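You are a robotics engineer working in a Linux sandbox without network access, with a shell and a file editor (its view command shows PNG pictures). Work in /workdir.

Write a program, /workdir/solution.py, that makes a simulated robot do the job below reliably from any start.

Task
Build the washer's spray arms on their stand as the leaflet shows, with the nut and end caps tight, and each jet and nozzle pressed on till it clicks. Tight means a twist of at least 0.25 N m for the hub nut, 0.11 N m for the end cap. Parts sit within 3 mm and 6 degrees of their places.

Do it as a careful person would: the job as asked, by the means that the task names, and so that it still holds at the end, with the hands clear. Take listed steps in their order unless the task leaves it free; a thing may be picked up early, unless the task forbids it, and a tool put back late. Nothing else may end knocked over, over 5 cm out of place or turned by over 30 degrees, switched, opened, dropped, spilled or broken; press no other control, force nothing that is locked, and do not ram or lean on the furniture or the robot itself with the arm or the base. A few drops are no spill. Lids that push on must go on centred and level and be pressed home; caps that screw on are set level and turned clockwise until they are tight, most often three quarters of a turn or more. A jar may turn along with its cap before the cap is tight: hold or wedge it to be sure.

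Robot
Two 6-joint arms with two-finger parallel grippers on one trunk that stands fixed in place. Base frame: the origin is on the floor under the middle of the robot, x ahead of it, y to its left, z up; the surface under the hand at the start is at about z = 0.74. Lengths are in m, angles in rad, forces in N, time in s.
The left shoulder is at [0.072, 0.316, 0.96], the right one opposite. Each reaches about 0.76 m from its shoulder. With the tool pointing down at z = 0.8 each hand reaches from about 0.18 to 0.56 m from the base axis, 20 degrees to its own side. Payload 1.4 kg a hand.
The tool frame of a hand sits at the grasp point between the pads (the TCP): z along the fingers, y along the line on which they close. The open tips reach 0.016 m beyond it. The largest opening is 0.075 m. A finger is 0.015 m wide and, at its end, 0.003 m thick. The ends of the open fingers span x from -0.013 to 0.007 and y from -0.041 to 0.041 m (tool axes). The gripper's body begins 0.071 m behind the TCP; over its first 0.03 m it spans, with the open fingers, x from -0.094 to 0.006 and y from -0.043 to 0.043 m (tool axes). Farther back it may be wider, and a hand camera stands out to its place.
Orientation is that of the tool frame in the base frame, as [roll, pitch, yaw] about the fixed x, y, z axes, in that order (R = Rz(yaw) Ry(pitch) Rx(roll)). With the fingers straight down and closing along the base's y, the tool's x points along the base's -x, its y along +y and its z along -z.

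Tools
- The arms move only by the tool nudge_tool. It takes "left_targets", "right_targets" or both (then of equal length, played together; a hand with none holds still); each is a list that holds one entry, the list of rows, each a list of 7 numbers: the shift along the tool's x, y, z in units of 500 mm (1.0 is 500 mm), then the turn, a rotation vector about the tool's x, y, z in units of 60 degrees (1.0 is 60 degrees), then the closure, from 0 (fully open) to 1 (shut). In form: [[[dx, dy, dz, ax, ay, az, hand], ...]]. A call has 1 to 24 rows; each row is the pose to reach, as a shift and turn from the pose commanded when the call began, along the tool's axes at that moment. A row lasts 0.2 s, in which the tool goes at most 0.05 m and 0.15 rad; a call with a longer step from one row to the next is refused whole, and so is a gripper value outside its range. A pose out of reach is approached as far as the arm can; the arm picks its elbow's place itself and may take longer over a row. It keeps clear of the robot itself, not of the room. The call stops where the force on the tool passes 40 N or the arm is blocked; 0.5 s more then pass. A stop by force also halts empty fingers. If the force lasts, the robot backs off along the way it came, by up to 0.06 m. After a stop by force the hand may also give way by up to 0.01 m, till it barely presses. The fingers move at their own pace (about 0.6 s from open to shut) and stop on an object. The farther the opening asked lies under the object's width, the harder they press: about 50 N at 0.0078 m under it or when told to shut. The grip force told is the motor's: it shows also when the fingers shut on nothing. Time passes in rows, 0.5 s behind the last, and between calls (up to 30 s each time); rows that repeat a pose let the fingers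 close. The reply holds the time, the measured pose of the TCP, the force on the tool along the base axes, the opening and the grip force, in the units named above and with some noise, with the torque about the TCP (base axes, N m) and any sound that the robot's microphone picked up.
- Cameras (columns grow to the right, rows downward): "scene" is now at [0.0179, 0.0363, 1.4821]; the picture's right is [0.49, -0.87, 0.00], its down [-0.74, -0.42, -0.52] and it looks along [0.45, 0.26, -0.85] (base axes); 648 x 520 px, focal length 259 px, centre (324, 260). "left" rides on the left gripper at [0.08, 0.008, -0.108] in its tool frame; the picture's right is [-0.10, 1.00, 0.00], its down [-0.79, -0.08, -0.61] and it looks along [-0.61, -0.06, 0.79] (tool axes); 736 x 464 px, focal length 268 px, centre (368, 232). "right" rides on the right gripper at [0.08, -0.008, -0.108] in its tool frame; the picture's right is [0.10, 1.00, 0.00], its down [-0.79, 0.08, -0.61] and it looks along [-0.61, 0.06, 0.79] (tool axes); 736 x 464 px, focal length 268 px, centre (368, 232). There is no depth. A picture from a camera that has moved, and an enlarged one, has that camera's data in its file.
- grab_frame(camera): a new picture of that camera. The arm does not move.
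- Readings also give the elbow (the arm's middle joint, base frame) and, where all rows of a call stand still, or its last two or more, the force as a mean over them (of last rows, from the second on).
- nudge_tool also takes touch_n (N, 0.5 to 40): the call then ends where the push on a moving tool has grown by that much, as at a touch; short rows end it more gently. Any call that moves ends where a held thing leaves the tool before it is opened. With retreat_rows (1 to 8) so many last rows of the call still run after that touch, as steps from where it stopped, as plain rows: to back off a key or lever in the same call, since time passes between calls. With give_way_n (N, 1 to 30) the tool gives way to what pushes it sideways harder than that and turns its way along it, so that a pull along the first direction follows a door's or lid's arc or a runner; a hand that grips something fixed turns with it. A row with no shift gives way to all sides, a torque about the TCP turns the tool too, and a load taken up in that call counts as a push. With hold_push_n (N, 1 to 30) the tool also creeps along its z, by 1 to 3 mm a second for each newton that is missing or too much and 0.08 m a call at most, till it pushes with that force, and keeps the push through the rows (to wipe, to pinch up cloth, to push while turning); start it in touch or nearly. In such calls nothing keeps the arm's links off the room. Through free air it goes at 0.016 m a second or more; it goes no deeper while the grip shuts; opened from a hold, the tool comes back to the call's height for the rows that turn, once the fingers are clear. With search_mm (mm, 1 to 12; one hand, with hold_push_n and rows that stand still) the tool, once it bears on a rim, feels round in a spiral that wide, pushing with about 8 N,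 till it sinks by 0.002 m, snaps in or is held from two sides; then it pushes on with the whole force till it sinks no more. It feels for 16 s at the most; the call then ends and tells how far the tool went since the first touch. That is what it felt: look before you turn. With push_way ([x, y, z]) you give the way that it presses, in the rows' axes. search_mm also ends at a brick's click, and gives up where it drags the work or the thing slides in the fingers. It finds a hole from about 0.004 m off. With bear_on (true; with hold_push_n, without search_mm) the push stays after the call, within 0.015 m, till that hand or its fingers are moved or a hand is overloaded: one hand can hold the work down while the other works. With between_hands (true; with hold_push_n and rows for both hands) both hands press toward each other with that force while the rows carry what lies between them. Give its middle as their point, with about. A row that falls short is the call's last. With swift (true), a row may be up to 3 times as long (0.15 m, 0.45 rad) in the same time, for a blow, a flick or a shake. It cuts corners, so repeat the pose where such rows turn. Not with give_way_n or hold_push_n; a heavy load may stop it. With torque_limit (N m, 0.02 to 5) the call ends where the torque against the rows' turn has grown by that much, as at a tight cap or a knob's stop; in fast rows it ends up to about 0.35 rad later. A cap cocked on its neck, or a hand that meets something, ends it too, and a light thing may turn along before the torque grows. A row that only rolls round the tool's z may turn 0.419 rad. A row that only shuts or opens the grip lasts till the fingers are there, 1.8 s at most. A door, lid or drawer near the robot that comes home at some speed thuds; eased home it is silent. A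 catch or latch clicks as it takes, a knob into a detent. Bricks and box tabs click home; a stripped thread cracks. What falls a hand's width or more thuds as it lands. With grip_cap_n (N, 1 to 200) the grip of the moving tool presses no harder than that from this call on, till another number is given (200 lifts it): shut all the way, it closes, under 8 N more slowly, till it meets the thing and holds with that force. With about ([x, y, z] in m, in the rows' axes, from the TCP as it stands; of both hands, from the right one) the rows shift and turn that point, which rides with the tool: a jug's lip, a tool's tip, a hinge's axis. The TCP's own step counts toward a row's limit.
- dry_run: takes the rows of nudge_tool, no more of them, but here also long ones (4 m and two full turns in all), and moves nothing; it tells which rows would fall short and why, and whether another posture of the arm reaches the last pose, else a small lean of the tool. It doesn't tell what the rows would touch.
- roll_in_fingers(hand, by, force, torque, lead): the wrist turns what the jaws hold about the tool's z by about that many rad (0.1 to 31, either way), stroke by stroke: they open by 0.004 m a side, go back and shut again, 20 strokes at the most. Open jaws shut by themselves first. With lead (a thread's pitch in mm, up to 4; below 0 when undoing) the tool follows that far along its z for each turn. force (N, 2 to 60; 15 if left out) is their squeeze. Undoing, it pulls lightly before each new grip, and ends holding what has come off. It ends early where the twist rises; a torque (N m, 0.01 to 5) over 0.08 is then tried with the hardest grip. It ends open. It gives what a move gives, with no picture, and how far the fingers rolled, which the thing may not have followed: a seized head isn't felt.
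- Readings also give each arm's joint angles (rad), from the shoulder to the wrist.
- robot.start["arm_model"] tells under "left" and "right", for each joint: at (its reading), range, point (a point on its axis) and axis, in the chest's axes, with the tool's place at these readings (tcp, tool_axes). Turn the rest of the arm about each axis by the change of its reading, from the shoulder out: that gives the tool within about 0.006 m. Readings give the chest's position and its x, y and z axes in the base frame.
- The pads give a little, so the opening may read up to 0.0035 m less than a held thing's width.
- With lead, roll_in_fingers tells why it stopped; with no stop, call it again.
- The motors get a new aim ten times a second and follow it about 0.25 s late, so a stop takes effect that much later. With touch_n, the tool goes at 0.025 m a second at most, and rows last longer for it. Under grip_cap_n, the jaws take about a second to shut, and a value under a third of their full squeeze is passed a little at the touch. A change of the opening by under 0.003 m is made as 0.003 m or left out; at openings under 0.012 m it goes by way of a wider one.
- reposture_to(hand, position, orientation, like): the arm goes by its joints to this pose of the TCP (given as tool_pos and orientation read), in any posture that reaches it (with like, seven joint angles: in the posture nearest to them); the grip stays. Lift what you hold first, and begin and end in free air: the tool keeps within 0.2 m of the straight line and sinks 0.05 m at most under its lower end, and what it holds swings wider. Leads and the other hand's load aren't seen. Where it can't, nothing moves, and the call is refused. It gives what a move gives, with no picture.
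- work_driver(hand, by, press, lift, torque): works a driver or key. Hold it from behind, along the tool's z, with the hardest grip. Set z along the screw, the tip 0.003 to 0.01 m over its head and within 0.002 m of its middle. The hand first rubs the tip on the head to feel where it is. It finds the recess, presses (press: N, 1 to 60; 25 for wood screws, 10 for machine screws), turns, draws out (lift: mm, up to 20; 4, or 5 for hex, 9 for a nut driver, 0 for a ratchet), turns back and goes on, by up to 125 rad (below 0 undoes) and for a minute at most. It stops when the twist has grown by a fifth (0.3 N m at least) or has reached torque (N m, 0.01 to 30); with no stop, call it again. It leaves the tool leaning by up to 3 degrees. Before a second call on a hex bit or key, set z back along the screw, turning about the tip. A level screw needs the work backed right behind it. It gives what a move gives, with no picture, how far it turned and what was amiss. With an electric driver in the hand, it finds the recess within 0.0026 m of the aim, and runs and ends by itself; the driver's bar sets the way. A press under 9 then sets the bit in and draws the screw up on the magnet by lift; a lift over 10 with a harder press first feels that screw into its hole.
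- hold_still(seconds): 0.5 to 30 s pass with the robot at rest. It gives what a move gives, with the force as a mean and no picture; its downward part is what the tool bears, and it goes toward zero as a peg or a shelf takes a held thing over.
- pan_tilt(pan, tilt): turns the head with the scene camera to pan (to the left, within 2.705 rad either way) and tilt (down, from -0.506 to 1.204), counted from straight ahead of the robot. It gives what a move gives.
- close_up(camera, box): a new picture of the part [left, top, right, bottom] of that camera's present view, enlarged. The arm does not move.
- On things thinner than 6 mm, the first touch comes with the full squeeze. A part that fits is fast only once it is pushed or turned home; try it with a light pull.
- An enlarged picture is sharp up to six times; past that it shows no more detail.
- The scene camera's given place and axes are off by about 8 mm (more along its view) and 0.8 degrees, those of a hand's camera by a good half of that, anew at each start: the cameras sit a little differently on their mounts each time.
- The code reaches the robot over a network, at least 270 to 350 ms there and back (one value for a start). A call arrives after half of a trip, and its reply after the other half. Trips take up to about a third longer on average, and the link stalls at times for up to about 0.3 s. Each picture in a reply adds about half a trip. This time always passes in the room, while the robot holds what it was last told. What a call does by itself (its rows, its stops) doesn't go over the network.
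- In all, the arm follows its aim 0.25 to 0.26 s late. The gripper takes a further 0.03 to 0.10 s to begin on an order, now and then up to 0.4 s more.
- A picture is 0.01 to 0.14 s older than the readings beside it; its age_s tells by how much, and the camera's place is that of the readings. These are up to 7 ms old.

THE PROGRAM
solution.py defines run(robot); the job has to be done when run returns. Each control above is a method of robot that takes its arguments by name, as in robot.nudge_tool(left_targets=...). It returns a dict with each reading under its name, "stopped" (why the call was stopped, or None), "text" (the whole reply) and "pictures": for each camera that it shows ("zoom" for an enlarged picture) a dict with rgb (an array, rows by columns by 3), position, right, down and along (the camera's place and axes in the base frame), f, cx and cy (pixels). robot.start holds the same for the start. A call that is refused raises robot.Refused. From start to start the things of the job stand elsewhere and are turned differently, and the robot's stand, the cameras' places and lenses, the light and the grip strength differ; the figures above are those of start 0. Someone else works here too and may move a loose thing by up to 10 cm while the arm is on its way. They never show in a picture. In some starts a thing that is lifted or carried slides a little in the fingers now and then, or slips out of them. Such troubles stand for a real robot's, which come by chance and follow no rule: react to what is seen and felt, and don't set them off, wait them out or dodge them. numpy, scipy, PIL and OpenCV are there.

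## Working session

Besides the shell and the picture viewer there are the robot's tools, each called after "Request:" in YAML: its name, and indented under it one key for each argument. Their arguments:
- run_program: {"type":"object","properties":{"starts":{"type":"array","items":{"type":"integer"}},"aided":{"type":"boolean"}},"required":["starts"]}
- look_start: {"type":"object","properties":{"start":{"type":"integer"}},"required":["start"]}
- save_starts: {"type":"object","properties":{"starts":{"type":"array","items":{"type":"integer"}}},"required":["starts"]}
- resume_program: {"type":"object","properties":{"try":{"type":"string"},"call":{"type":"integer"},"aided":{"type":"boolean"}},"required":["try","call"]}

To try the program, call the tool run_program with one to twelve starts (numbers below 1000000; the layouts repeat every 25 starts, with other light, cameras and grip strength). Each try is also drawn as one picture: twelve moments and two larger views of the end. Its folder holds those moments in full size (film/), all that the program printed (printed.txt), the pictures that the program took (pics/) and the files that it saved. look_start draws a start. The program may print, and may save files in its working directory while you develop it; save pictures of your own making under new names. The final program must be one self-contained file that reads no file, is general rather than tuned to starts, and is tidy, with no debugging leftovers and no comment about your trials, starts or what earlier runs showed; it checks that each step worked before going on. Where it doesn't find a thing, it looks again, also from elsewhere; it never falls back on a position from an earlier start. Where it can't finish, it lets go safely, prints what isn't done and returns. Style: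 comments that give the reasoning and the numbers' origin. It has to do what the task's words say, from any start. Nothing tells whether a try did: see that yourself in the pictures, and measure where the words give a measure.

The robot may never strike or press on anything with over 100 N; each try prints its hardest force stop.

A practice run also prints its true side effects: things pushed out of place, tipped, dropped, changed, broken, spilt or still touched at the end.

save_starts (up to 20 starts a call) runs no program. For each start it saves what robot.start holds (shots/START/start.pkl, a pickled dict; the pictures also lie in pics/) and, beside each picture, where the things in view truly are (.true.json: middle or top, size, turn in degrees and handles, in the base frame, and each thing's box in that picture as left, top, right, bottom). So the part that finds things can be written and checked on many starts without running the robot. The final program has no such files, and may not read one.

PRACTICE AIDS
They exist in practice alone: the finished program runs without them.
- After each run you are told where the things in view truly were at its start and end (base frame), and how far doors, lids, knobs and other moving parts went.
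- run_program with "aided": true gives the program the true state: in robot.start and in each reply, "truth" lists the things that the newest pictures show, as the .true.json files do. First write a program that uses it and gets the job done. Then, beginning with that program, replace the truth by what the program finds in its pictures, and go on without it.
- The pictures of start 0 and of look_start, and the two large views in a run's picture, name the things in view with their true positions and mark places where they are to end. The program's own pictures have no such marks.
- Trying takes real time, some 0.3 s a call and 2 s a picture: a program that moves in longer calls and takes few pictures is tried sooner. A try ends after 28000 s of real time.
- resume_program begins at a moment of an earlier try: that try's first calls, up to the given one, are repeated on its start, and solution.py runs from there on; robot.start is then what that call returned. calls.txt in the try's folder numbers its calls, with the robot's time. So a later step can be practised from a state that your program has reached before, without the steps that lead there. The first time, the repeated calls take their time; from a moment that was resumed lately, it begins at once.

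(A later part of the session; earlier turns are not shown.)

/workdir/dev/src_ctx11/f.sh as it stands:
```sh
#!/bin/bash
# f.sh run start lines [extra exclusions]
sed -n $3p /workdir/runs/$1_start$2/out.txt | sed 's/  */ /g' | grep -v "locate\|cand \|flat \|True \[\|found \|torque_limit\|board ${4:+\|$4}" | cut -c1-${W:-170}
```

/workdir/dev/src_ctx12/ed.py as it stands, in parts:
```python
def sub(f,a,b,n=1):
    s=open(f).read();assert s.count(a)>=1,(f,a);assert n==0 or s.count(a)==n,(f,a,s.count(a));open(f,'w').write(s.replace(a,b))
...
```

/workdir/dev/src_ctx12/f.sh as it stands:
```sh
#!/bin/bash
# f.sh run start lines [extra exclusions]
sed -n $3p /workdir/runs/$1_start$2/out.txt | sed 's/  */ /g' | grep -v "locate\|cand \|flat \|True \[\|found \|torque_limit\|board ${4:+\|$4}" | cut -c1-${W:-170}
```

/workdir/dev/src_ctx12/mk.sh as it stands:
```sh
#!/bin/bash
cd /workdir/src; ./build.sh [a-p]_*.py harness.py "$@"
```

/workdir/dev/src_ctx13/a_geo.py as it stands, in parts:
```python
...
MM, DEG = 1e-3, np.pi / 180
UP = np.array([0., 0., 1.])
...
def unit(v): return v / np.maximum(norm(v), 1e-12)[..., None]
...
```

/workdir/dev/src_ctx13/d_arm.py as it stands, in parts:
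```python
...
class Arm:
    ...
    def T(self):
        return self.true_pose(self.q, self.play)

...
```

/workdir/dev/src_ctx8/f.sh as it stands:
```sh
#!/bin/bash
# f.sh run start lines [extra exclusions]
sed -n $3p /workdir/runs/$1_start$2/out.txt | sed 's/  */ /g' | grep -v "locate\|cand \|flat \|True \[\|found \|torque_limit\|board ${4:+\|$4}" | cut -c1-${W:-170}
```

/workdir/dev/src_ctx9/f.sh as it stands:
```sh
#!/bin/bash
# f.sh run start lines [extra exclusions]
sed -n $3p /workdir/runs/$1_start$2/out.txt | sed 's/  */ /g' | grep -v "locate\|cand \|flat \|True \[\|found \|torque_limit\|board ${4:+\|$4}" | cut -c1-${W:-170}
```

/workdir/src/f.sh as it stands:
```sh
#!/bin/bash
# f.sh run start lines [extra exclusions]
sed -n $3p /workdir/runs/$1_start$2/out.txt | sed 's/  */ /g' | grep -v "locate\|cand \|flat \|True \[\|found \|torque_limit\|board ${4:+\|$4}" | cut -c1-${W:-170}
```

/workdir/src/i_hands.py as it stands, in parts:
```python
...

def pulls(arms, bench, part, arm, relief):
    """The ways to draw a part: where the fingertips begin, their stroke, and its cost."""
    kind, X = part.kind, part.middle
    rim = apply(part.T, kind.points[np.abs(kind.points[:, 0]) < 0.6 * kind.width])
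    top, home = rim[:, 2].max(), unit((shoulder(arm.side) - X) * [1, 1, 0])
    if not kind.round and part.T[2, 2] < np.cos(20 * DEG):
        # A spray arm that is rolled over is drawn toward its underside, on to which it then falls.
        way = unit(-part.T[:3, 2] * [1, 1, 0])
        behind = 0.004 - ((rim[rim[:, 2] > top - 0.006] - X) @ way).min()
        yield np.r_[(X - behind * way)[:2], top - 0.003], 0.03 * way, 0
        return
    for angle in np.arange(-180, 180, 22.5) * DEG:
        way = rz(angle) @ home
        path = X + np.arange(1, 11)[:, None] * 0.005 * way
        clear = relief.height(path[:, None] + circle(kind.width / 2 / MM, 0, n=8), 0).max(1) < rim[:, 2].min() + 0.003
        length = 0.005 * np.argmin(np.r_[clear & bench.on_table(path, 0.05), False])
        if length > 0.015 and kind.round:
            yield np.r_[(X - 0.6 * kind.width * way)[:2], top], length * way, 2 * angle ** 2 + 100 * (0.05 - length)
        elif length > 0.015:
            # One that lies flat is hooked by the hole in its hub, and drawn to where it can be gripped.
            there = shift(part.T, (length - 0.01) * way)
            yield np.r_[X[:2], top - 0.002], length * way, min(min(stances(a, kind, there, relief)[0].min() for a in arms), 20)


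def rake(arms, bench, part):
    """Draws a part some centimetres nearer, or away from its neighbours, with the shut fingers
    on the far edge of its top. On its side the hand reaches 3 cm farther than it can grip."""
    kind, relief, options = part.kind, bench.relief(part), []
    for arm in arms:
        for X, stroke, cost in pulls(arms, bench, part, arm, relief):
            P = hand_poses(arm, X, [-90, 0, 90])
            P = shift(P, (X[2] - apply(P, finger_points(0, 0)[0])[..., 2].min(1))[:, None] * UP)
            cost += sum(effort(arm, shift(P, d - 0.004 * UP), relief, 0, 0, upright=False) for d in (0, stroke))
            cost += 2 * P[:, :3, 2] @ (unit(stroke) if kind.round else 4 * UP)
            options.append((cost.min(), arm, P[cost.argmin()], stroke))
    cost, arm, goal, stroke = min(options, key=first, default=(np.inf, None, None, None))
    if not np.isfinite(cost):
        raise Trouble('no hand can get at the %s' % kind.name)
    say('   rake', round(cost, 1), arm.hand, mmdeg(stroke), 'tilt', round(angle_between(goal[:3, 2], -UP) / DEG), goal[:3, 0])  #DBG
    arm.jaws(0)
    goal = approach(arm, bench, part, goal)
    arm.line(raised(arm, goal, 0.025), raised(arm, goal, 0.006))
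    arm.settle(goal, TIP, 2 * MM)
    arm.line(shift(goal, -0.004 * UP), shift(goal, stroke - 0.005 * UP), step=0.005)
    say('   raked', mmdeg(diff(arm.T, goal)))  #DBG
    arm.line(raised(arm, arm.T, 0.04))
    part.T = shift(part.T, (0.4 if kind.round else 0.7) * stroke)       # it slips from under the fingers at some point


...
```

```bash
cd /workdir/src; cat l_job.py; cat q_run.py; cat y_run.py; cat ed.py
```

```text
from k_survey import *
# ---------------------------------------------------------------- the job

class Job:
    def __init__(self, robot):
        self.robot, self.bench, self.done = robot, None, 0
        self.arms = [Arm(robot, hand) for hand in SIDES]
        self.arms[0].other, self.arms[1].other = self.arms[::-1]
        self.head, self.dice = Head(robot, self.arms), np.random.default_rng(0)
        self.setbacks = 0       # in the present step
        self.lenience = 0.      # toward doubtful finds; it grows with each search that was in vain

    @property
    def troubles(self):
        """What may end a step early. A fit to a poor picture can break down with a ValueError."""
        return Trouble, self.robot.Refused, ValueError

    def persist(self, step, *arguments, tries=10):
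        """Takes a step; after a setback it frees the hands, looks again and starts the step anew."""
        self.lenience = 0.
        for self.setbacks in range(tries):
            try:
                if self.setbacks:
                    self.recover()
                return step(*arguments)
            except self.troubles as trouble:
                print('Setback:', trouble)
                say('SETBACK', trouble, [(f.name, f.lineno) for f in traceback.extract_tb(trouble.__traceback__)][1:]); checkpoint(self, 'setback')  #DBG
        raise Trouble('too many setbacks')

    def free_hands(self, release=set_down):
        for arm in self.arms:
            if not arm.parked:
                arm.restate()
                if arm.held and arm.width > arm.held.kind.width - 0.005:
                    release(arm, self.bench)
                if arm.held:
                    self.bench.parts.remove(arm.held)
                    arm.held = None
                if arm.closure > 0.97:
                    arm.jaws(arm.width + 0.016)

    def recover(self):
        self.free_hands()
        if self.bench:
            survey(self.head, self.bench, self.lenience)

    def look_round(self):
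        # Nothing on the table that the arms start over is taller than the stand's 0.125 m.
        for arm in self.arms:
            fold(arm, Relief(np.full(CELLS, TABLE + 0.125, np.float32), []))
        self.bench = first_look(self.head)

    def calibrate(self, arm):
        bench = self.bench
        wake(arm, bench)
        calibrate(arm, bench.stand.T, bench.relief(), self.dice)
        park(arm, bench)
        views = [self.head.view(), self.head.view(apply(bench.stand.T, oblong(200, 200, 0)))]
        if see_stand_from_afar(self.head, bench, views) > 0.008:
            raise Trouble('the stand was moved while the %s arm took its bearings' % arm.hand)

    def whim(self, arm, poses):
        return self.dice.uniform(0, 1.5 * min(self.setbacks, 2), len(poses))

    def get_at(self, part):
        """Does something about a part that allows none of the usual grips."""
        arms, bench = self.arms, self.bench
        if (snatch if part.kind.round else pinch)(arms, bench, part):
            return
        other = blocker(arms, bench, part)
        say('   blocker', other and other.kind.name)  #DBG
        if other:
            self.fetch(other, None)
        else:
            rake(arms, bench, part)

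    def fetch(self, part, seat):
        """Lays the part down and takes it anew as often as it needs to be turned over, handed
        over or drawn nearer. Gives the arm that holds it and its stance at the seat; without
        a seat, it leaves the part on a free spot."""
        arms, bench = self.arms, self.bench
        known = part.perched
        for _ in range(10):
            if not known:
                inspect(arms, bench, part)
            way, known = next_move(arms, bench, part, seat, self.whim), False
            try:
                if way is None:
                    self.get_at(part)
                    continue
                arm, take, give, T = way
                pick(arm, bench, part, take)
            except NoWay:
                if any(arm.held for arm in arms):
                    raise
                # The last look found it farther off, or turned; the way is planned anew from that look.
                known = True
                continue
            see_grip(arm, 0)
            if T is None:
                return arm, give
            put(arm, bench, give, T)
            if seat is None:
                return
        raise Trouble('the %s does not come to lie right' % part.kind.name)

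    def place_stand(self):
        """Slides the stand to where the hands can work on it, after clearing its way."""
        arms, bench = self.arms, self.bench
        search(arms, bench)
        for drags_left in (2, 1, 0):
            arm, grip, way = plan_stand(arms, bench) if drags_left and not handy(bench) else (None, None, bench.stand.T[None])
            bench.reserved = [(STAND.shape[:1], T) for T in way]
            bench.reserved += [(s.kind.shape, bench.place_of(s, way[-1])) for s in bench.seats if not s.kind.round]
            for part in bench.loose():
                if in_the_way(part, way):
                    self.fetch(part, None)
            if arm is None:
                return
            drag_stand(arm, bench, grip, way)

    def look_at(self, seat):
        """A part that has slipped from the fingers may have fallen on to its seat."""
        arms, bench = self.arms, self.bench
        part = Part(seat.kind, bench.place_of(seat))
        arm = min(arms, key=lambda arm: norm(part.middle - shoulder(arm.side)))
        if go_to_any(arm, viewpoints(arm, part.middle + seat.depth * UP, bench.relief(), 0.19), bench):
            part.T, off = see_mounted(arm, bench, seat, None, 0.6)
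            if part.T is not None:
                bench.parts.append(part)
                part.perched = seat.kind in (JET, NOZZLE) or off[2] > seat.catch + 0.004
                if not part.perched:
                    part.seat, seat.part = seat, part

    def fill(self, seat):
        arms, bench, kind = self.arms, self.bench, seat.kind
        if seat.part is None and self.setbacks and kind in bench.missing():
            self.look_at(seat)
        if seat.part is None:
            if not bench.loose(kind):
                search(arms, bench)
            if not bench.loose(kind):
                self.lenience = min(self.lenience + 0.04, 0.16)
                raise Trouble('found no %s' % kind.name)
            X = bench.place_of(seat)[:3, 3]
            part = min(bench.loose(kind), key=lambda p: norm(p.middle - X) - p.perched + self.dice.uniform(0, 0.3 * self.setbacks))
            arm, stance = self.fetch(part, seat)
            carrier = mount(arm, bench, seat, stance, self.dice)
            if not seat.catch:
                check(arm, bench, seat, carrier, 0.004 + 0.001 * min(self.setbacks, 5))
        if kind in (NUT, CAP):
            tighten(arms, bench, seat)

    def work(self):
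        for seat in self.bench.seats[self.done:]:
            say('---- seat', self.done, seat.kind.name)  #DBG
            self.persist(self.fill, seat)
            self.done += 1
            checkpoint(self, seat.kind.name)  #DBG

    def prepare(self):
        self.persist(self.look_round, tries=2)
        for arm in self.arms:
            self.persist(self.calibrate, arm, tries=3)
        checkpoint(self, 'calibrated')  #DBG
        self.persist(self.place_stand)
        checkpoint(self, 'placed')  #DBG

    def withdraw(self):
        """Leaves the hands empty and clear of the work."""
        for tries_left in (2, 1, 0):
            try:
                self.free_hands(set_down if tries_left else lower_and_open)
                for arm in self.arms if self.bench else ():
                    park(arm, self.bench)
                return
            except self.troubles as trouble:
                print('Could not withdraw:', trouble)
from l_job import *


def run(robot):
    job = Job(robot)
    try:
        job.prepare()
        job.work()
        print('The spray arms are built: nut and caps tight, all jets and nozzles clicked home.')
    except Trouble as trouble:
        print('Gave up (%s). Not done: %s.' % (trouble, ', '.join(seat.kind.name for seat in leaflet()[job.done:])))
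    job.withdraw()
from l_job import *
RESUME=None;AGAIN=False
def run(robot):
    robot=Spy(robot);job=None
    try:
        if RESUME:
            job=thaw(RESUME,robot)
            for a in job.arms: a.believe(a.errors)
            for a in job.arms: a.take(robot.start) if 'left_tool_pos' in robot.start else 0
            job.lenience=0
            if AGAIN: job.recover()
        else: job=Job(robot);job.prepare()
        job.work()
        print('done')
    except Trouble as e: print('Not done:',e,job.done)
    except Exception: say(traceback.format_exc());print(traceback.format_exc()[-600:])
    try: job.withdraw()
    except Exception: say(traceback.format_exc());print(traceback.format_exc()[-300:])
    say('end',STATE);dump()
def sub(f,a,b,n=1):
    s=open(f).read();assert s.count(a)>=1,(f,a);assert n==0 or s.count(a)==n,(f,a,s.count(a));open(f,'w').write(s.replace(a,b))
def between(f,a,b,new):
    s=open(f).read();i=s.index(a);j=s.index(b,i) if b else len(s);open(f,'w').write(s[:i]+new+s[j:])
```

```bash
cd /workdir/src; cat > /tmp/e.py <<'EOF'
from ed import *
f='i_hands.py'
sub(f,'''def pulls(arms, bench, part, arm, relief):''','''def lies_flat(part):
    return not part.kind.round and part.T[2, 2] > np.cos(20 * DEG)


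def pulls(arms, bench, part, arm, relief):''')
sub(f,'''    if not kind.round and part.T[2, 2] < np.cos(20 * DEG):
''','''    if not (kind.round or lies_flat(part)):
''')
sub(f,'''(unit(stroke) if kind.round else 4 * UP)''','''(4 * UP if lies_flat(part) else unit(stroke))     # a hook is upright, a rake trails''')
sub(f,'''(0.4 if kind.round else 0.7) * stroke)''','''(0.7 if lies_flat(part) else 0.4) * stroke)''')
EOF
PYTHONPATH=. python /tmp/e.py; ./mk.sh y_res.py; python lint.py; grep -n "rake trails" i_hands.py
```

```text
twice []
310:            cost += 2 * P[:, :3, 2] @ (4 * UP if lies_flat(part) else unit(stroke))     # a hook is upright, a rake trails
```

Request:
resume_program:
  try: "041_start30"
  call: 200
  aided: true

```text
start 30: the program ran to its end; ended at 529 s after 50 calls; force stops 0; side effects: none; picture: runs/047_start30/film.png
truly, at the start (base frame, m): arm stand middle [0.54, 0.125, 0.802], turned 171.0 degrees; bearing ring middle [0.553, 0.5, 0.752], turned 37.0 degrees; wash arm middle [0.545, 0.34, 0.772], turned 0.0 degrees; arm spacer middle [0.575, -0.296, 0.757], turned -57.0 degrees; rinse arm middle [0.538, -0.085, 0.763], turned 179.0 degrees; thrust washer middle [0.505, -0.25, 0.76], turned -90.0 degrees; hub nut middle [0.31, -0.058, 0.75], turned -53.0 degrees; end cap middle [0.234, 0.425, 0.75], turned 101.0 degrees; end cap middle [0.422, 0.443, 0.757], turned -139.0 degrees; wash jet middle [0.311, 0.316, 0.749], turned -32.0 degrees; wash jet middle [0.47, 0.405, 0.757], turned -90.0 degrees; wash jet middle [0.53, 0.405, 0.757], turned -90.0 degrees; rinse nozzle middle [0.361, -0.141, 0.749], turned 12.0 degrees; rinse nozzle middle [0.47, -0.18, 0.757], turned -90.0 degrees; rinse nozzle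 middle [0.562, -0.182, 0.757], turned -121.0 degrees; rinse nozzle middle [0.613, -0.237, 0.757], turned 108.0 degrees
truly, at the end (base frame, m): arm stand middle [0.363, 0.122, 0.802], turned -154.0 degrees; wash arm middle [0.363, 0.121, 0.804], turned 26.0 degrees; arm spacer middle [0.363, 0.121, 0.818], turned -12.0 degrees; rinse arm middle [0.363, 0.122, 0.839], turned 116.0 degrees; thrust washer middle [0.505, -0.25, 0.76], turned -90.0 degrees; hub nut middle [0.31, -0.058, 0.75], turned -53.0 degrees; end cap middle [0.234, 0.425, 0.75], turned 101.0 degrees; end cap middle [0.422, 0.443, 0.757], turned -139.0 degrees; wash jet middle [0.311, 0.316, 0.749], turned -32.0 degrees; wash jet middle [0.47, 0.405, 0.757], turned -90.0 degrees; wash jet middle [0.53, 0.405, 0.757], turned -90.0 degrees; wash jet middle [0.718, 0.462, 0.757], turned 133.0 degrees; rinse nozzle middle [0.361, -0.141, 0.749], turned 12.0 degrees; rinse nozzle middle [0.47, -0.18, 0.757], turned -90.0 degrees; rinse nozzle middle [0.562, -0.182, 0.757], turned -121.0 degrees; rinse nozzle middle [0.613, -0.237, 0.757], turned 108.0 degrees
done
```

```bash
cd /workdir/src; W=170 ./f.sh 047 30 'pinch,rake,SETBACK,snatch,inspect,shut,grip,seat,put,blocker' | head -40
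```

```text
sed: -e expression #1, char 2: extra characters after command
```

Request:
resume_program:
  try: "041_start42"
  call: 234
  aided: true

```text
start 42: the program ran to its end; ended at 608 s after 54 calls; force stops 0; side effects: none; picture: runs/048_start42/film.png
truly, at the start (base frame, m): arm stand middle [0.542, 0.146, 0.802], turned -158.0 degrees; bearing ring middle [0.523, 0.532, 0.751], turned -99.0 degrees; wash arm middle [0.545, 0.34, 0.772], turned 0.0 degrees; arm spacer middle [0.729, -0.187, 0.755], turned -41.0 degrees; rinse arm middle [0.535, -0.087, 0.762], turned 26.0 degrees; thrust washer middle [0.505, -0.25, 0.76], turned -90.0 degrees; hub nut middle [0.341, -0.043, 0.75], turned 104.0 degrees; end cap middle [0.41, 0.47, 0.757], turned -90.0 degrees; end cap middle [0.475, 0.47, 0.757], turned -90.0 degrees; wash jet middle [0.41, 0.405, 0.757], turned -90.0 degrees; wash jet middle [0.47, 0.405, 0.757], turned -90.0 degrees; wash jet middle [0.53, 0.405, 0.757], turned -90.0 degrees; wash jet middle [0.585, 0.495, 0.757], turned 125.0 degrees; rinse nozzle middle [0.463, -0.258, 0.757], turned -56.0 degrees; rinse nozzle middle [0.515, -0.212, 0.757], turned 85.0 degrees; rinse nozzle middle [0.564, -0.221, 0.757], turned -46.0 degrees
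truly, at the end (base frame, m): arm stand middle [0.384, 0.158, 0.802], turned -148.0 degrees; bearing ring middle [0.384, 0.159, 0.784], turned 138.0 degrees; wash arm middle [0.384, 0.158, 0.804], turned 32.0 degrees; arm spacer middle [0.383, 0.159, 0.818], turned 115.0 degrees; rinse arm middle [0.383, 0.158, 0.839], turned -58.0 degrees; thrust washer middle [0.505, -0.25, 0.76], turned -90.0 degrees; hub nut middle [0.341, -0.043, 0.75], turned 104.0 degrees; end cap middle [0.41, 0.47, 0.757], turned -90.0 degrees; end cap middle [0.475, 0.47, 0.757], turned -90.0 degrees; wash jet middle [0.41, 0.405, 0.757], turned -90.0 degrees; wash jet middle [0.47, 0.405, 0.757], turned -90.0 degrees; wash jet middle [0.53, 0.405, 0.757], turned -90.0 degrees; wash jet middle [0.585, 0.495, 0.757], turned 125.0 degrees; rinse nozzle middle [0.463, -0.258, 0.757], turned -56.0 degrees; rinse nozzle middle [0.515, -0.212, 0.757], turned 85.0 degrees; rinse nozzle middle [0.564, -0.221, 0.757], turned -46.0 degrees
done
```

```bash
cd /workdir/src; cat f.sh; for r in 047_start30 048_start42; do echo == $r; grep -E 'pinch|rake|SETBACK|snatch|inspect|shut|grip |seat|put|blocker' ../runs/$r/out.txt | cut -c1-170 | head -30; done
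```

```text
#!/bin/bash
# f.sh run start lines [extra exclusions]
sed -n $3p /workdir/runs/$1_start$2/out.txt | sed 's/  */ /g' | grep -v "locate\|cand \|flat \|True \[\|found \|torque_limit\|board ${4:+\|$4}" | cut -c1-${W:-170}
== 047_start30
---- seat 3 rinse arm
   inspect rinse arm 0.56 [ 0.1  2.5 -0.9] [0.0013 0.6769 0.7361] ground 0.7402
   pinch 1.5 2.2 left 0
   shut 0.0432 58.9 [ 0.5  0.1  0.4 -0.6  0.7  0.7]
   grip rinse arm 0.68 0.86 change [-0.4  0.   1.2 -0.   0.5 -0.1] middle [ 3.2  0.  16.7] width 0.0432
   put [-5.1  1.8  0.3  0.5  0.6 -0.2]
   inspect rinse arm 0.7 [ 0.3 -0.7 -0.6] [-0.0046 -0.0032  1.    ] ground 0.7373
   shut 0.0435 59.3 [ 1.6 -1.4  3.1  0.1 -0.  -0.5]
   grip rinse arm 0.59 0.88 change [-1.3 -0.2 -1.5 -0.4  0.3  0.4] middle [-0.5 -0.2 13.1] width 0.0435
   grip rinse arm 0.74 0.87 change [ 1.   0.3  0.8 -0.   0.1  0. ] middle [ 0.4  0.1 13.9] width 0.0435
== 048_start42
---- seat 3 rinse arm
   inspect rinse arm 0.69 [ 7.  -0.6 -6.3] [0.0858 0.0105 0.9963] ground 0.7401
   shut 0.0435 52.8 [ 0.8 -0.1  1.7 -0.   0.5 -0.4]
   grip rinse arm 0.65 0.84 change [-1.1  0.5  0.3 -0.4  0.1  0.4] middle [ 2.2  0.4 15.6] width 0.0435
   grip rinse arm 0.66 0.84 change [ 1.5 -0.3 -0.8  0.4  0.3 -0.4] middle [ 3.7  0.2 14.8] width 0.0435
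   put [-2.8 -1.4  1.7 -0.6  0.9  0. ]
   inspect rinse arm 0.62 [-0.3 -0.1 -4. ] [-0.0168  0.021   0.9996] ground 0.7337
   shut 0.0432 52.9 [ 0.7 -0.7  0.1 -0.3  0.1  0.2]
   grip rinse arm 0.5 0.68 change [ 0.   0.5 -0.2 -0.3  0.2  0.2] middle [ 1.7  0.4 13.6] width 0.0432
   grip rinse arm 0.72 0.8 change [-1.2 -0.3  1.2 -0.1  0.2  0.1] middle [ 0.5  0.1 14.8] width 0.0432
```

```bash
cd /workdir; mkdir -p dev/src_ctx15; cp src/*.py src/*.sh dev/src_ctx15/; cd src; cat a_geo.py b_vis.py c_parts.py
```

```text
import contextlib
import itertools

import cv2
import numpy as np
from scipy.spatial import ConvexHull
from scipy.spatial.transform import Rotation

MM, DEG = 1e-3, np.pi / 180
UP = np.array([0., 0., 1.])
TABLE = 0.74


class Trouble(Exception):
    """A step did not work out; the caller looks again and retries, or gives up."""


class NoWay(Trouble):
    """The planned way cannot be taken, but another may be."""


# ---------------------------------------------------------------- geometry

def turn(axis, angle):
    """Rotation matrices about x, y or z (0, 1, 2); the angle may be an array."""
    i, j = (axis + 1) % 3, (axis + 2) % 3
    R = np.zeros(np.shape(angle) + (3, 3))
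    R[..., axis, axis] = 1
    R[..., i, i] = R[..., j, j] = np.cos(angle)
    R[..., j, i] = np.sin(angle)
    R[..., i, j] = -np.sin(angle)
    return R


def rx(angle): return turn(0, angle)
def ry(angle): return turn(1, angle)
def rz(angle): return turn(2, angle)
def rotm(vector): return Rotation.from_rotvec(vector).as_matrix()
def rotvec(R): return Rotation.from_matrix(R).as_rotvec()
def norm(v): return np.linalg.norm(v, axis=-1)
def unit(v): return v / np.maximum(norm(v), 1e-12)[..., None]
def angle_between(a, b): return np.arccos(np.clip(np.sum(unit(a) * unit(b), -1), -1, 1))
def heading_of(v): return np.arctan2(v[..., 1], v[..., 0])
def first(items): return items[0]


def pose(R=np.eye(3), p=(0, 0, 0)):
    """4 x 4 poses from rotations and positions, which may be stacks."""
    T = np.zeros(np.broadcast_shapes(np.shape(R)[:-2], np.shape(p)[:-1]) + (4, 4))
    T[..., :3, :3], T[..., :3, 3], T[..., 3, 3] = R, p, 1
    return T


def inv(T):
    R = np.swapaxes(T[..., :3, :3], -1, -2)
    return pose(R, -(R @ T[..., :3, 3:])[..., 0])


def apply(T, X):
    """Points carried by one pose, or rows of points by a stack of poses."""
    origin = T[:3, 3] if T.ndim == 2 else T[..., None, :3, 3]
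    return np.asarray(X) @ np.swapaxes(T[..., :3, :3], -1, -2) + origin


def shift(T, d): return pose(T[..., :3, :3], T[..., :3, 3] + d)
def moved(T, x): return pose(rotm(x[3:]) @ T[:3, :3], T[:3, 3] + x[:3])
def diff(T, T0): return np.r_[T[:3, 3] - T0[:3, 3], rotvec(T[:3, :3] @ T0[:3, :3].T)]
def blend(A, B, s): return moved(A, s * diff(B, A))


def steps(A, B, length, angle):
    """Poses from behind A up to B, in steps no longer than these."""
    d = diff(B, A)
    n = int(max(norm(d[:3]) / length, norm(d[3:]) / angle)) + 1
    return [moved(A, d * (i + 1) / n) for i in range(n)]


def stiffness(R, shifts, turns):
    """Weight matrix of a pose that is known to these spreads along the axes R."""
    W = np.kron(np.eye(2), R)
    return W @ np.diag(np.r_[np.ones(3) * shifts, np.ones(3) * turns] ** -2.) @ W.T

from a_geo import *
# ---------------------------------------------------------------- shapes

CREASE, OUTLINE, HOLE = range(3)


class Solid:
    """A convex piece. Its edges show as the outline, and where it folds by more than `crease`."""

    def __init__(self, points, crease=0.5, weight=1.):
        hull = ConvexHull(points)
        self.points, self.weight = points[hull.vertices], weight
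        self.planes = np.unique(hull.equations.round(6), axis=0)
        normals = hull.equations[:, :3]
        face, corner = np.divmod(np.arange(3 * len(normals)), 3)
        other = hull.neighbors.ravel()
        fold = angle_between(normals[face], normals[other])
        keep = (face < other) & (fold > 2e-3)
        face, corner = face[keep], corner[keep]
        self.a, self.b = (points[hull.simplices[face, (corner + k) % 3]] for k in (1, 2))
        self.n1, self.n2, self.sharp = normals[face], normals[other[keep]], fold[keep] > crease

    def edges(self, eye):
        """Both ends, the outward direction and the sort of each edge that faces the eye."""
        f1, f2 = (np.sum((eye - self.a) * n, 1) > 0 for n in (self.n1, self.n2))
        k = (f1 != f2) | (f1 & f2 & self.sharp)
        return self.a[k], self.b[k], (self.n1 + self.n2)[k], np.where(f1 != f2, OUTLINE, CREASE)[k]

    def hides(self, X, eye):
        """Which lines of sight pass through the piece (shrunk by 0.2 mm, to spare its own skin)."""
        near = X @ self.planes[:, :3].T + self.planes[:, 3] + 0.2 * MM
        far = self.planes[:, :3] @ eye + self.planes[:, 3] + 0.2 * MM
        t = near / np.where(np.abs(near - far) < 1e-12, 1e-12, near - far)
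        enter = np.where(near > 0, np.where(far > 0, 2, t), 0).max(1)
        leave = np.where((far > 0) & (near <= 0), t, 1).min(1)
        return enter < leave


class Rim:
    """A level loop on a face that looks up (facing 1), down (-1) or outward (0): the rim of a
    hole, or a groove. A blind hole is darker than the face."""

    def __init__(self, points, facing=1, weight=2., blind=True):
        self.points, self.weight, self.sort = points, weight, HOLE if blind else CREASE
        self.normals = facing * UP if facing else unit(points - points.mean(0))

    def edges(self, eye):
        a, b = self.points, np.roll(self.points, -1, 0)
        k = np.sum(unit(eye - a) * self.normals, 1) > 0.15
        return a[k], b[k], (a.mean(0) - (a + b) / 2)[k], np.full(k.sum(), self.sort)

    def hides(self, X, eye):
        return np.zeros(len(X), bool)


# The builders take millimetres.
def circle(r, z, x=0., n=32):
    a = np.arange(n) * 2 * np.pi / n
    return np.c_[x + r * np.cos(a), r * np.sin(a), np.full(n, z)] * MM


def oblong(a, b, z, r=0.):
    """A rectangle of half sides a and b, its corners rounded by r."""
    t = np.linspace(0, np.pi / 2, 6 if r else 1)
    return np.vstack([np.c_[sx * (a - r) + r * np.cos(t + k * np.pi / 2),
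                            sy * (b - r) + r * np.sin(t + k * np.pi / 2), np.full(len(t), z)]
                      for k, (sx, sy) in enumerate(((1, 1), (-1, 1), (-1, -1), (1, -1)))]) * MM


def lathe(*profile, x=0., n=32, **looks):
    return Solid(np.vstack([circle(r, z, x, n) for r, z in profile]), **looks)


def stack(*layers, **looks):
    return Solid(np.vstack(layers), **looks)


# ---------------------------------------------------------------- pictures

def camera_pose(picture):
    axes = np.c_[picture['right'], picture['down'], picture['along']]
    return pose(rotm(rotvec(axes)), picture['position'])


class View:
    """A picture with its camera's pose, and the shapes known to stand in the way."""

    def __init__(self, image, f, centre, T, hiders=(), valid=None):
        self.image, self.f, self.centre, self.T = image, f, np.asarray(centre), T
        self.hiders, self.size = list(hiders), np.array(image.shape[1::-1])
        self.valid = np.ones(image.shape[:2], np.uint8) if valid is None else valid

    @classmethod
    def of(cls, picture, T, hiders=()):
        image = cv2.GaussianBlur(np.asarray(picture['rgb'], np.float32), (0, 0), 0.7)
        return cls(image, picture['f'], (picture['cx'] - 0.5, picture['cy'] - 0.5), T, hiders)

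    @property
    def eye(self):
        return self.T[:3, 3]

    def project(self, X):
        c = apply(inv(self.T), X)
        return c[..., :2] / np.maximum(c[..., 2:], 1e-3) * self.f + self.centre

    def ray(self, uv):
        uv = (np.asarray(uv, float) - self.centre) / self.f
        return np.concatenate([uv, np.ones_like(uv[..., :1])], -1) @ self.T[:3, :3].T

    def on_level(self, uv, z):
        d = self.ray(uv)
        return self.eye + d * (z - self.eye[2]) / d[..., 2:]

    def shows(self, uv):
        inside = np.all((uv > 2) & (uv < self.size - 3), -1)
        u, v = np.moveaxis(np.clip(uv, 0, self.size - 1).astype(int), -1, 0)
        return inside & (self.valid[v, u] > 0)

    def patch(self, X, half, grain, along=None):
        """What a camera at the same place would show round X, with `grain` metres a pixel: aimed
        at X, or along a given way. Straight down gives a plan, in which sizes are true."""
        along = unit(X - self.eye) if along is None else along
        down = unit(np.cross(along, self.T[:3, 0]))
        R = np.c_[np.cross(down, along), down, along]
        at, n = (X - self.eye) @ R / grain, 2 * int(half / grain) + 1
        lens = lambda f, c: np.array([[f, 0, c[0]], [0, f, c[1]], [0, 0, 1]])
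        H = lens(self.f, self.centre) @ self.T[:3, :3].T @ R @ np.linalg.inv(lens(at[2], n // 2 - at))
        depth = max((X - self.eye) @ self.T[:3, 2], 0.05)
        smooth = cv2.GaussianBlur(self.image, (0, 0), 0.55 * self.f * grain / depth)
        flags = cv2.INTER_LINEAR | cv2.WARP_INVERSE_MAP
        image = cv2.warpPerspective(smooth, H, (n, n), flags=flags, borderMode=cv2.BORDER_REPLICATE)
        valid = cv2.erode(cv2.warpPerspective(self.valid, H, (n, n), flags=flags), np.ones((5, 5)))
        view = View(image, at[2], n // 2 - at[:2], pose(R, self.eye), (), valid)
        for shape, T in self.hiders:
            corners = [view.project(apply(T, piece.points)) for piece in shape]
            pieces = [piece for piece, uv in zip(shape, corners) if uv.max(0).min() > 0 and uv.min(0).max() < n]
            view.hiders += [(pieces, T)] if pieces else []
        return view

    def behind(self, hiders):
        return View(self.image, self.f, self.centre, self.T, hiders, self.valid)


def sample(image, uv):
    m = uv.astype(np.float32).reshape(-1, uv.shape[-2], 2)
    out = cv2.remap(image, m[..., 0], m[..., 1], cv2.INTER_LINEAR, borderMode=cv2.BORDER_REPLICATE)
    return out.reshape(uv.shape[:-1] + image.shape[2:])


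def visible_edges(shape, T, view, count):
    """Points spread over the edges that the view should show: on the shape, in the picture,
    the outward normal there, and the sort of edge."""
    eye = apply(inv(T), view.eye)
    edges = [piece.edges(eye) for piece in shape]
    owner = np.repeat(np.arange(len(shape)), [len(e[0]) for e in edges])
    a, b, out, sort = (np.concatenate(column) for column in zip(*edges))
    if not len(a):
        return a, a[:, :2], a[:, :2], sort
    seen = norm(np.cross(b - a, unit(a - eye))) / norm(a - eye)
    length = np.r_[0, np.cumsum(seen * np.array([piece.weight for piece in shape])[owner])]
    at = (np.arange(count) + 0.5) / count * length[-1]
    k = np.searchsorted(length, at) - 1
    X = a[k] + (b - a)[k] * ((at - length[k]) / np.diff(length)[k])[:, None]
    W = apply(T, X)
    uv = view.project(W)
    along, outward = (view.project(apply(T, X + 1e-4 * unit(d[k]))) - uv for d in (b - a, out))
    normal = unit(along[:, ::-1] * [1, -1])
    normal[np.sum(normal * outward, 1) < 0] *= -1
    ok = view.shows(uv) & ((W - view.eye) @ view.T[:3, 2] > 0.02)
    for i, piece in enumerate(shape):
        test = ok & (owner[k] != i)
        ok[test] = ~piece.hides(X[test], eye)
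    for other, place in view.hiders:
        there, from_there = apply(inv(place), W), apply(inv(place), view.eye)
        for piece in other:
            ok[ok] = ~piece.hides(there[ok], from_there)
    return X[ok], uv[ok], normal[ok], sort[k][ok]


def gradient(image):
    return [cv2.Sobel(image, cv2.CV_32F, *d, scale=1 / 8) for d in ((1, 0), (0, 1))]


class Search:
    """Slides a shape's edges over a patch and rates how well their directions agree with the
    picture's, from 0 for chance to 1. Contrast counts only up to a few grey levels a pixel,
    so dim edges weigh as much as highlights. `tint` mixes the colours so that the part is
    brighter than its ground; then its outline has a known sign, as the rim of a hole has.
    The rating falls if less than the share `least` of the edges is in view. Any straight edge
    matches the long lines of a `slender` shape, so its crosswise edges count three times."""

    def __init__(self, patch, tint=None, floor=1.5, least=0.125, slender=False):
        self.patch, self.tinted, self.least, self.slender = patch, tint is not None, least, slender
        gx, gy = gradient(patch.image)
        power = (gx * gx + gy * gy).mean(2) + floor ** 2
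        fields = [((gx * gx - gy * gy).mean(2) / power, 2 * (gx * gy).mean(2) / power)]
        for mix in (tint if self.tinted else (0, 0, 0), (1 / 3,) * 3):
            x, y = gx @ np.float32(mix), gy @ np.float32(mix)
            size = -np.sqrt(x * x + y * y + floor ** 2)
            fields.append((x / size, y / size))
        self.fields = [np.dstack(f) * patch.valid[..., None] for f in fields]

    def map(self, shape, T, reach, count=160):
        """The rating for each shift by up to `reach` pixels."""
        X, uv, normal, sort = visible_edges(shape, T, self.patch, count)
        if not self.tinted:
            sort = np.where(sort == OUTLINE, CREASE, sort)
        doubled = np.c_[normal[:, 0] ** 2 - normal[:, 1] ** 2, 2 * normal.prod(1)]
        weights = np.where(sort[:, None] == CREASE, doubled, normal).astype(np.float32)
        if self.slender and len(X):
            along = unit(self.patch.project(apply(T, X + [MM, 0, 0])) - uv)
            times = np.where(np.abs(np.sum(along * normal, 1)) > 0.6, 3, 1)
            weights *= np.float32(times / times.mean())[:, None]
        fields = [np.pad(f, ((reach,) * 2, (reach,) * 2, (0, 0))) for f in self.fields]
        n = 2 * reach + 1
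        total = np.zeros((n, n), np.float32)
        for (u, v), w, s in zip(np.rint(uv).astype(int), weights, sort):
            total += fields[s][v:v + n, u:u + n] @ w
        return total / max(len(uv), count * self.least)

    def best(self, shape, T, reach, count=160):
        """The best rating within `reach` metres across the line of sight, and its pose."""
        view = self.patch
        grain = (T[:3, 3] - view.eye) @ view.T[:3, 2] / view.f
        pixels = int(reach / grain)
        rating = self.map(shape, T, pixels, count)
        v, u = np.unravel_index(rating.argmax(), rating.shape)
        return rating.max(), shift(T, view.T[:3, :2] @ [u - pixels, v - pixels] * grain)


def nearest_edges(view, uv, normal, sort, reach, tint):
    """The sharpest edge within `reach` pixels across each point, nearer ones preferred;
    and its strength in grey levels a pixel."""
    step = max(0.5, reach / 16)
    d = np.arange(-reach - 2 * step, reach + 2.01 * step, step)
    line = uv[:, None] + d[:, None] * normal[:, None]
    aside = max(1, step) * normal[:, None, ::-1] * [-1, 1]
    profile = sum(sample(view.image, line + k * aside) for k in (-1, 0, 1)) / 3
    drop = (profile[:, :-2] - profile[:, 2:]) / 2 / min(step, 1.5)
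    slope = norm(drop) / np.sqrt(3)
    slope[sort == HOLE] = np.maximum(drop[sort == HOLE].mean(2), 0)
    if tint is not None:
        slope[sort == OUTLINE] = np.maximum(drop[sort == OUTLINE] @ tint, 0)
    d, mid = d[2:-2], slope[:, 1:-1]
    peak = (mid >= slope[:, :-2]) & (mid > slope[:, 2:])
    k = np.where(peak, np.sqrt(mid) * np.exp(-0.7 * (d / reach) ** 2), 0).argmax(1)
    rows = np.arange(len(k))
    left, top, right = (slope[rows, k + i] for i in range(3))
    fine = np.clip(0.5 * (left - right) / np.minimum(left - 2 * top + right, -1e-6), -0.5, 0.5)
    return uv + (d[k] + step * fine)[:, None] * normal, np.where(peak[rows, k], top, 0)


def refine(views, shape, T, expected, prior, reaches, tint=None, count=300):
    """Pulls the pose on to the pictures' edges, with an ever shorter reach (Gauss-Newton,
    with outliers weighed down). Gives the pose, the share of edge points met, and the
    pose's weight matrix."""
    H, share = prior, 0.
    for reach in reaches:
        found = []
        for view in views:
            X, uv, normal, sort = visible_edges(shape, T, view, count)
            if len(X) >= 8:
                pixels = max(2., reach * view.f / norm(apply(T, X.mean(0)) - view.eye))
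                at, slope = nearest_edges(view, uv, normal, sort, pixels, tint)
                found.append((view, X, at, normal, np.clip(slope - 0.5, 0, 1), pixels))
        for tolerance in (0.6, 0.4, 0.25, 0.18) if found else ():
            H, pull, met = prior.copy(), -prior @ diff(T, expected), []
            for view, X, at, normal, trust, pixels in found:
                W = apply(T, X)
                miss = np.sum((at - view.project(W)) * normal, 1)
                c = apply(inv(view.T), W)
                g = np.c_[normal, -np.sum(normal * c[:, :2], 1) / c[:, 2]] * view.f / c[:, 2:]
                g = g @ view.T[:3, :3].T
                J = np.c_[g, np.cross(W - T[:3, 3], g)]
                scale = max(0.5, pixels * tolerance)
                # Neighbouring points err alike, so a picture counts as 40 points at most.
                w = trust / (1 + (miss / scale) ** 2) ** 2 / scale ** 2 * min(1, 40 / len(miss))
                H += J.T @ (J * w[:, None])
                pull += J.T @ (miss * w)
                met.append((np.abs(miss) < max(1., 0.3 * pixels)) & (trust > 0.3))
            T, share = moved(T, np.linalg.solve(H, pull)), np.concatenate(met).mean()
    return T, share, H

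from b_vis import *
# ---------------------------------------------------------------- the kit
# Sizes are in mm, as measured in close-ups. A part's origin is the middle of its underside,
# z is its axis, and x runs along an arm or along the stand's plate.

class Kind:
    def __init__(self, name, shape, width, height, bite, tint=None, length=None, kg=0.):
        self.name, self.shape, self.tint, self.kg = name, shape, tint, kg
        self.width, self.height = width * MM, height * MM     # where the fingers take it
        self.bite = bite * MM                                 # fingertips above its underside
        self.round = length is None
        self.radius = (width if self.round else length) / 2 * MM
        self.most_tilt = np.pi if self.round else 35 * DEG     # past that the camera meets an arm's end
        self.reversible = name in ('bearing ring', 'spacer', 'thrust washer')
        self.convincing = 0.62 if self.round else 0.38      # a rating that chance edges do not reach
        self.lookalike = {'bearing ring': 0.22, 'thrust washer': 0.14, 'hub nut': 0.06, 'end cap': 0.03}.get(name, 0 if self.round else 0.08)
        self.edge_count = 240 if self.round else 800
        self.points = np.vstack([piece.points for piece in shape])
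        along = np.linspace(-1, 1, 15) * self.radius
        self.skin = self.points[::3] if self.round else np.array(
            [(x, y * self.width / 2, z * self.height) for x in along for y in (-1, 1) for z in (0, 1)])
        self.feet = self.points if self.round else np.vstack([self.points, np.outer(np.linspace(-1, 1, 41), [self.radius, 0, 0])])


def blade(root, root_width, tip, tip_width, corner, height, side):
    """One wing of a spray arm: tapered, with round corners, its edges filleted by 3 mm."""
    a, layers = np.linspace(0, np.pi / 2, 5), []
    for z, inset in ((0, 3), (0.9, 0.9), (3, 0), (height - 3, 0), (height - 0.9, 0.9), (height, 3)):
        r, w = corner - inset, root_width / 2 - inset
        half = np.vstack([np.c_[tip - corner + r * np.cos(a), tip_width / 2 - corner + r * np.sin(a), np.full(len(a), z)],
                          [root, w, z]])
        layers += [half, half * [1, -1, 1]]
    return Solid(np.vstack(layers) * [side, 1, 1] * MM, crease=2, weight=0.4)


def spout(x, r, bore, foot, top):
    """A nipple or a threaded neck on an arm, chamfered by 1 mm."""
    return [lathe((r, foot), (r, top - 1.05), (r - 1.05, top), x=x, n=20), Rim(circle(bore, top, x, 20), weight=3)]


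def plug(r):
    """A jet or a nozzle: a chamfered top with a small bore, a groove, and the socket underneath."""
    return [lathe((r, 0), (r, 14.6), (r - 2, 18), crease=0.7), Rim(circle(1.75, 18, n=16)),
            Rim(circle(r, 9), 0, 1, False), Rim(circle(r - 2.9 if r > 9 else r - 2.3, 0), -1, 1)]


def hoop(r, bore, height):
    return [lathe((r, 0), (r, height)), Rim(circle(bore, height), 1, 1, False), Rim(circle(bore, 0), -1, 1, False)]


JET_X, NECK_X, NOZZLE_X = (-97.9, -51.8, 51.8, 97.9), (-152, 152), (-119.1, -62.6, 62.6, 119.1)
BLUE, RED, GREEN, GOLD, DARK = (-.6, 0, .6), (.6, -.3, -.3), (-.6, .9, -.3), (.4, .2, -.6), (-1 / 3,) * 3

STAND = Kind('stand', [
    stack(oblong(100, 70, 3.5, 15), oblong(100, 70, 13.2, 15), oblong(99, 69, 14.2, 14), crease=2),
    lathe((25.2, 14.2), (25.2, 39.4)),
    stack(oblong(14, 9, 40), oblong(14, 9, 97.3), oblong(11.6, 6.6, 101.4), crease=1.2),
    lathe((4.9, 101.4), (4.9, 121), (3.6, 123), n=20, crease=2)], 18, 101, 44, length=245)
RING = Kind('bearing ring', hoop(26, 18, 8.6), 52, 8.6, 0.)
SPACER = Kind('spacer', hoop(23, 18, 19), 46, 19, 4., GREEN)
WASHER = Kind('thrust washer', hoop(18, 5.7, 4), 36, 4, -1.5, GOLD)
NUT = Kind('hub nut', [lathe((19.15, 6), (19.15, 18.7), (18, 20)), lathe((10, 0), (10, 6)),
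                       Rim(circle(5.4, 20), 1, 3, False), Rim(circle(5.4, 0), -1, 3, False)], 38, 20, 5.)
CAP = Kind('end cap', [lathe((13.95, 0), (14.2, 2), (14.2, 15.5), (12.95, 18.9), crease=0.8),
                       Rim(circle(10.5, 0), -1, weight=1)], 28, 19, 4.)
JET = Kind('jet', plug(9.5), 19, 18, 3.5, BLUE)
NOZZLE = Kind('nozzle', plug(7.5), 15, 18, 3.5, RED)
WASH_ARM = Kind('wash arm', sum(
    [spout(x, 5.05, 2.4, 20, 27.8) for x in JET_X] + [spout(x, 9.1, 6, 20, 29.9) for x in NECK_X],
    [stack(oblong(24, 24, 0), oblong(24, 24, 20)), Rim(oblong(14.5, 9.6, 20), blind=False),
     blade(24, 38, 170, 31, 13, 20, 1), blade(24, 38, 170, 31, 13, 20, -1)]), 48, 20, 4., length=340, kg=0.3)
RINSE_ARM = Kind('rinse arm', sum(
    [spout(x, 4.1, 1.9, 14, 21.9) for x in NOZZLE_X],
    [stack(oblong(22, 22, 0), oblong(22, 22, 14)), Rim(oblong(9.6, 14.6, 14), blind=False),
     blade(22, 24.2, 135, 19.7, 7, 14, 1), blade(22, 24.2, 135, 19.7, 7, 14, -1)]), 44, 14, 2.5, length=270, kg=0.15)


def block(x, y, a, b, top, corner=0):
    return Solid(np.vstack([oblong(a, b, z, corner) for z in (0, top)]) + [x * MM, y * MM, 0], crease=2)


# The parts lie on and round two boards, left and right of the stand; x points toward the leaflet.
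BOARD = [block(0, 0, 175, 110, 8, 12)]
BOARD_Y = (0.305, -0.305)
RESTS = ([block(x, -75, 4, 25, 18) for x in (-110, 110)],
         [block(x, 75, 4, 25, 18) for x in (-85, 85)] + [block(-40, -55, 9, 9, 18, 8)])
PEGS = ([block(x, -10, 4, 4, 13) for x in (-135, -75, -15, 45)] + [block(x, 55, 7, 7, 12, 6) for x in (-135, -70)],
        [block(x, 15, 3, 3, 13) for x in (-135, -75, -15, 45)] + [block(-40, -55, 4, 4, 24)])
LEAFLET = [block(270, 0, 75, 213, 310)]     # stands behind the gap between the boards
```

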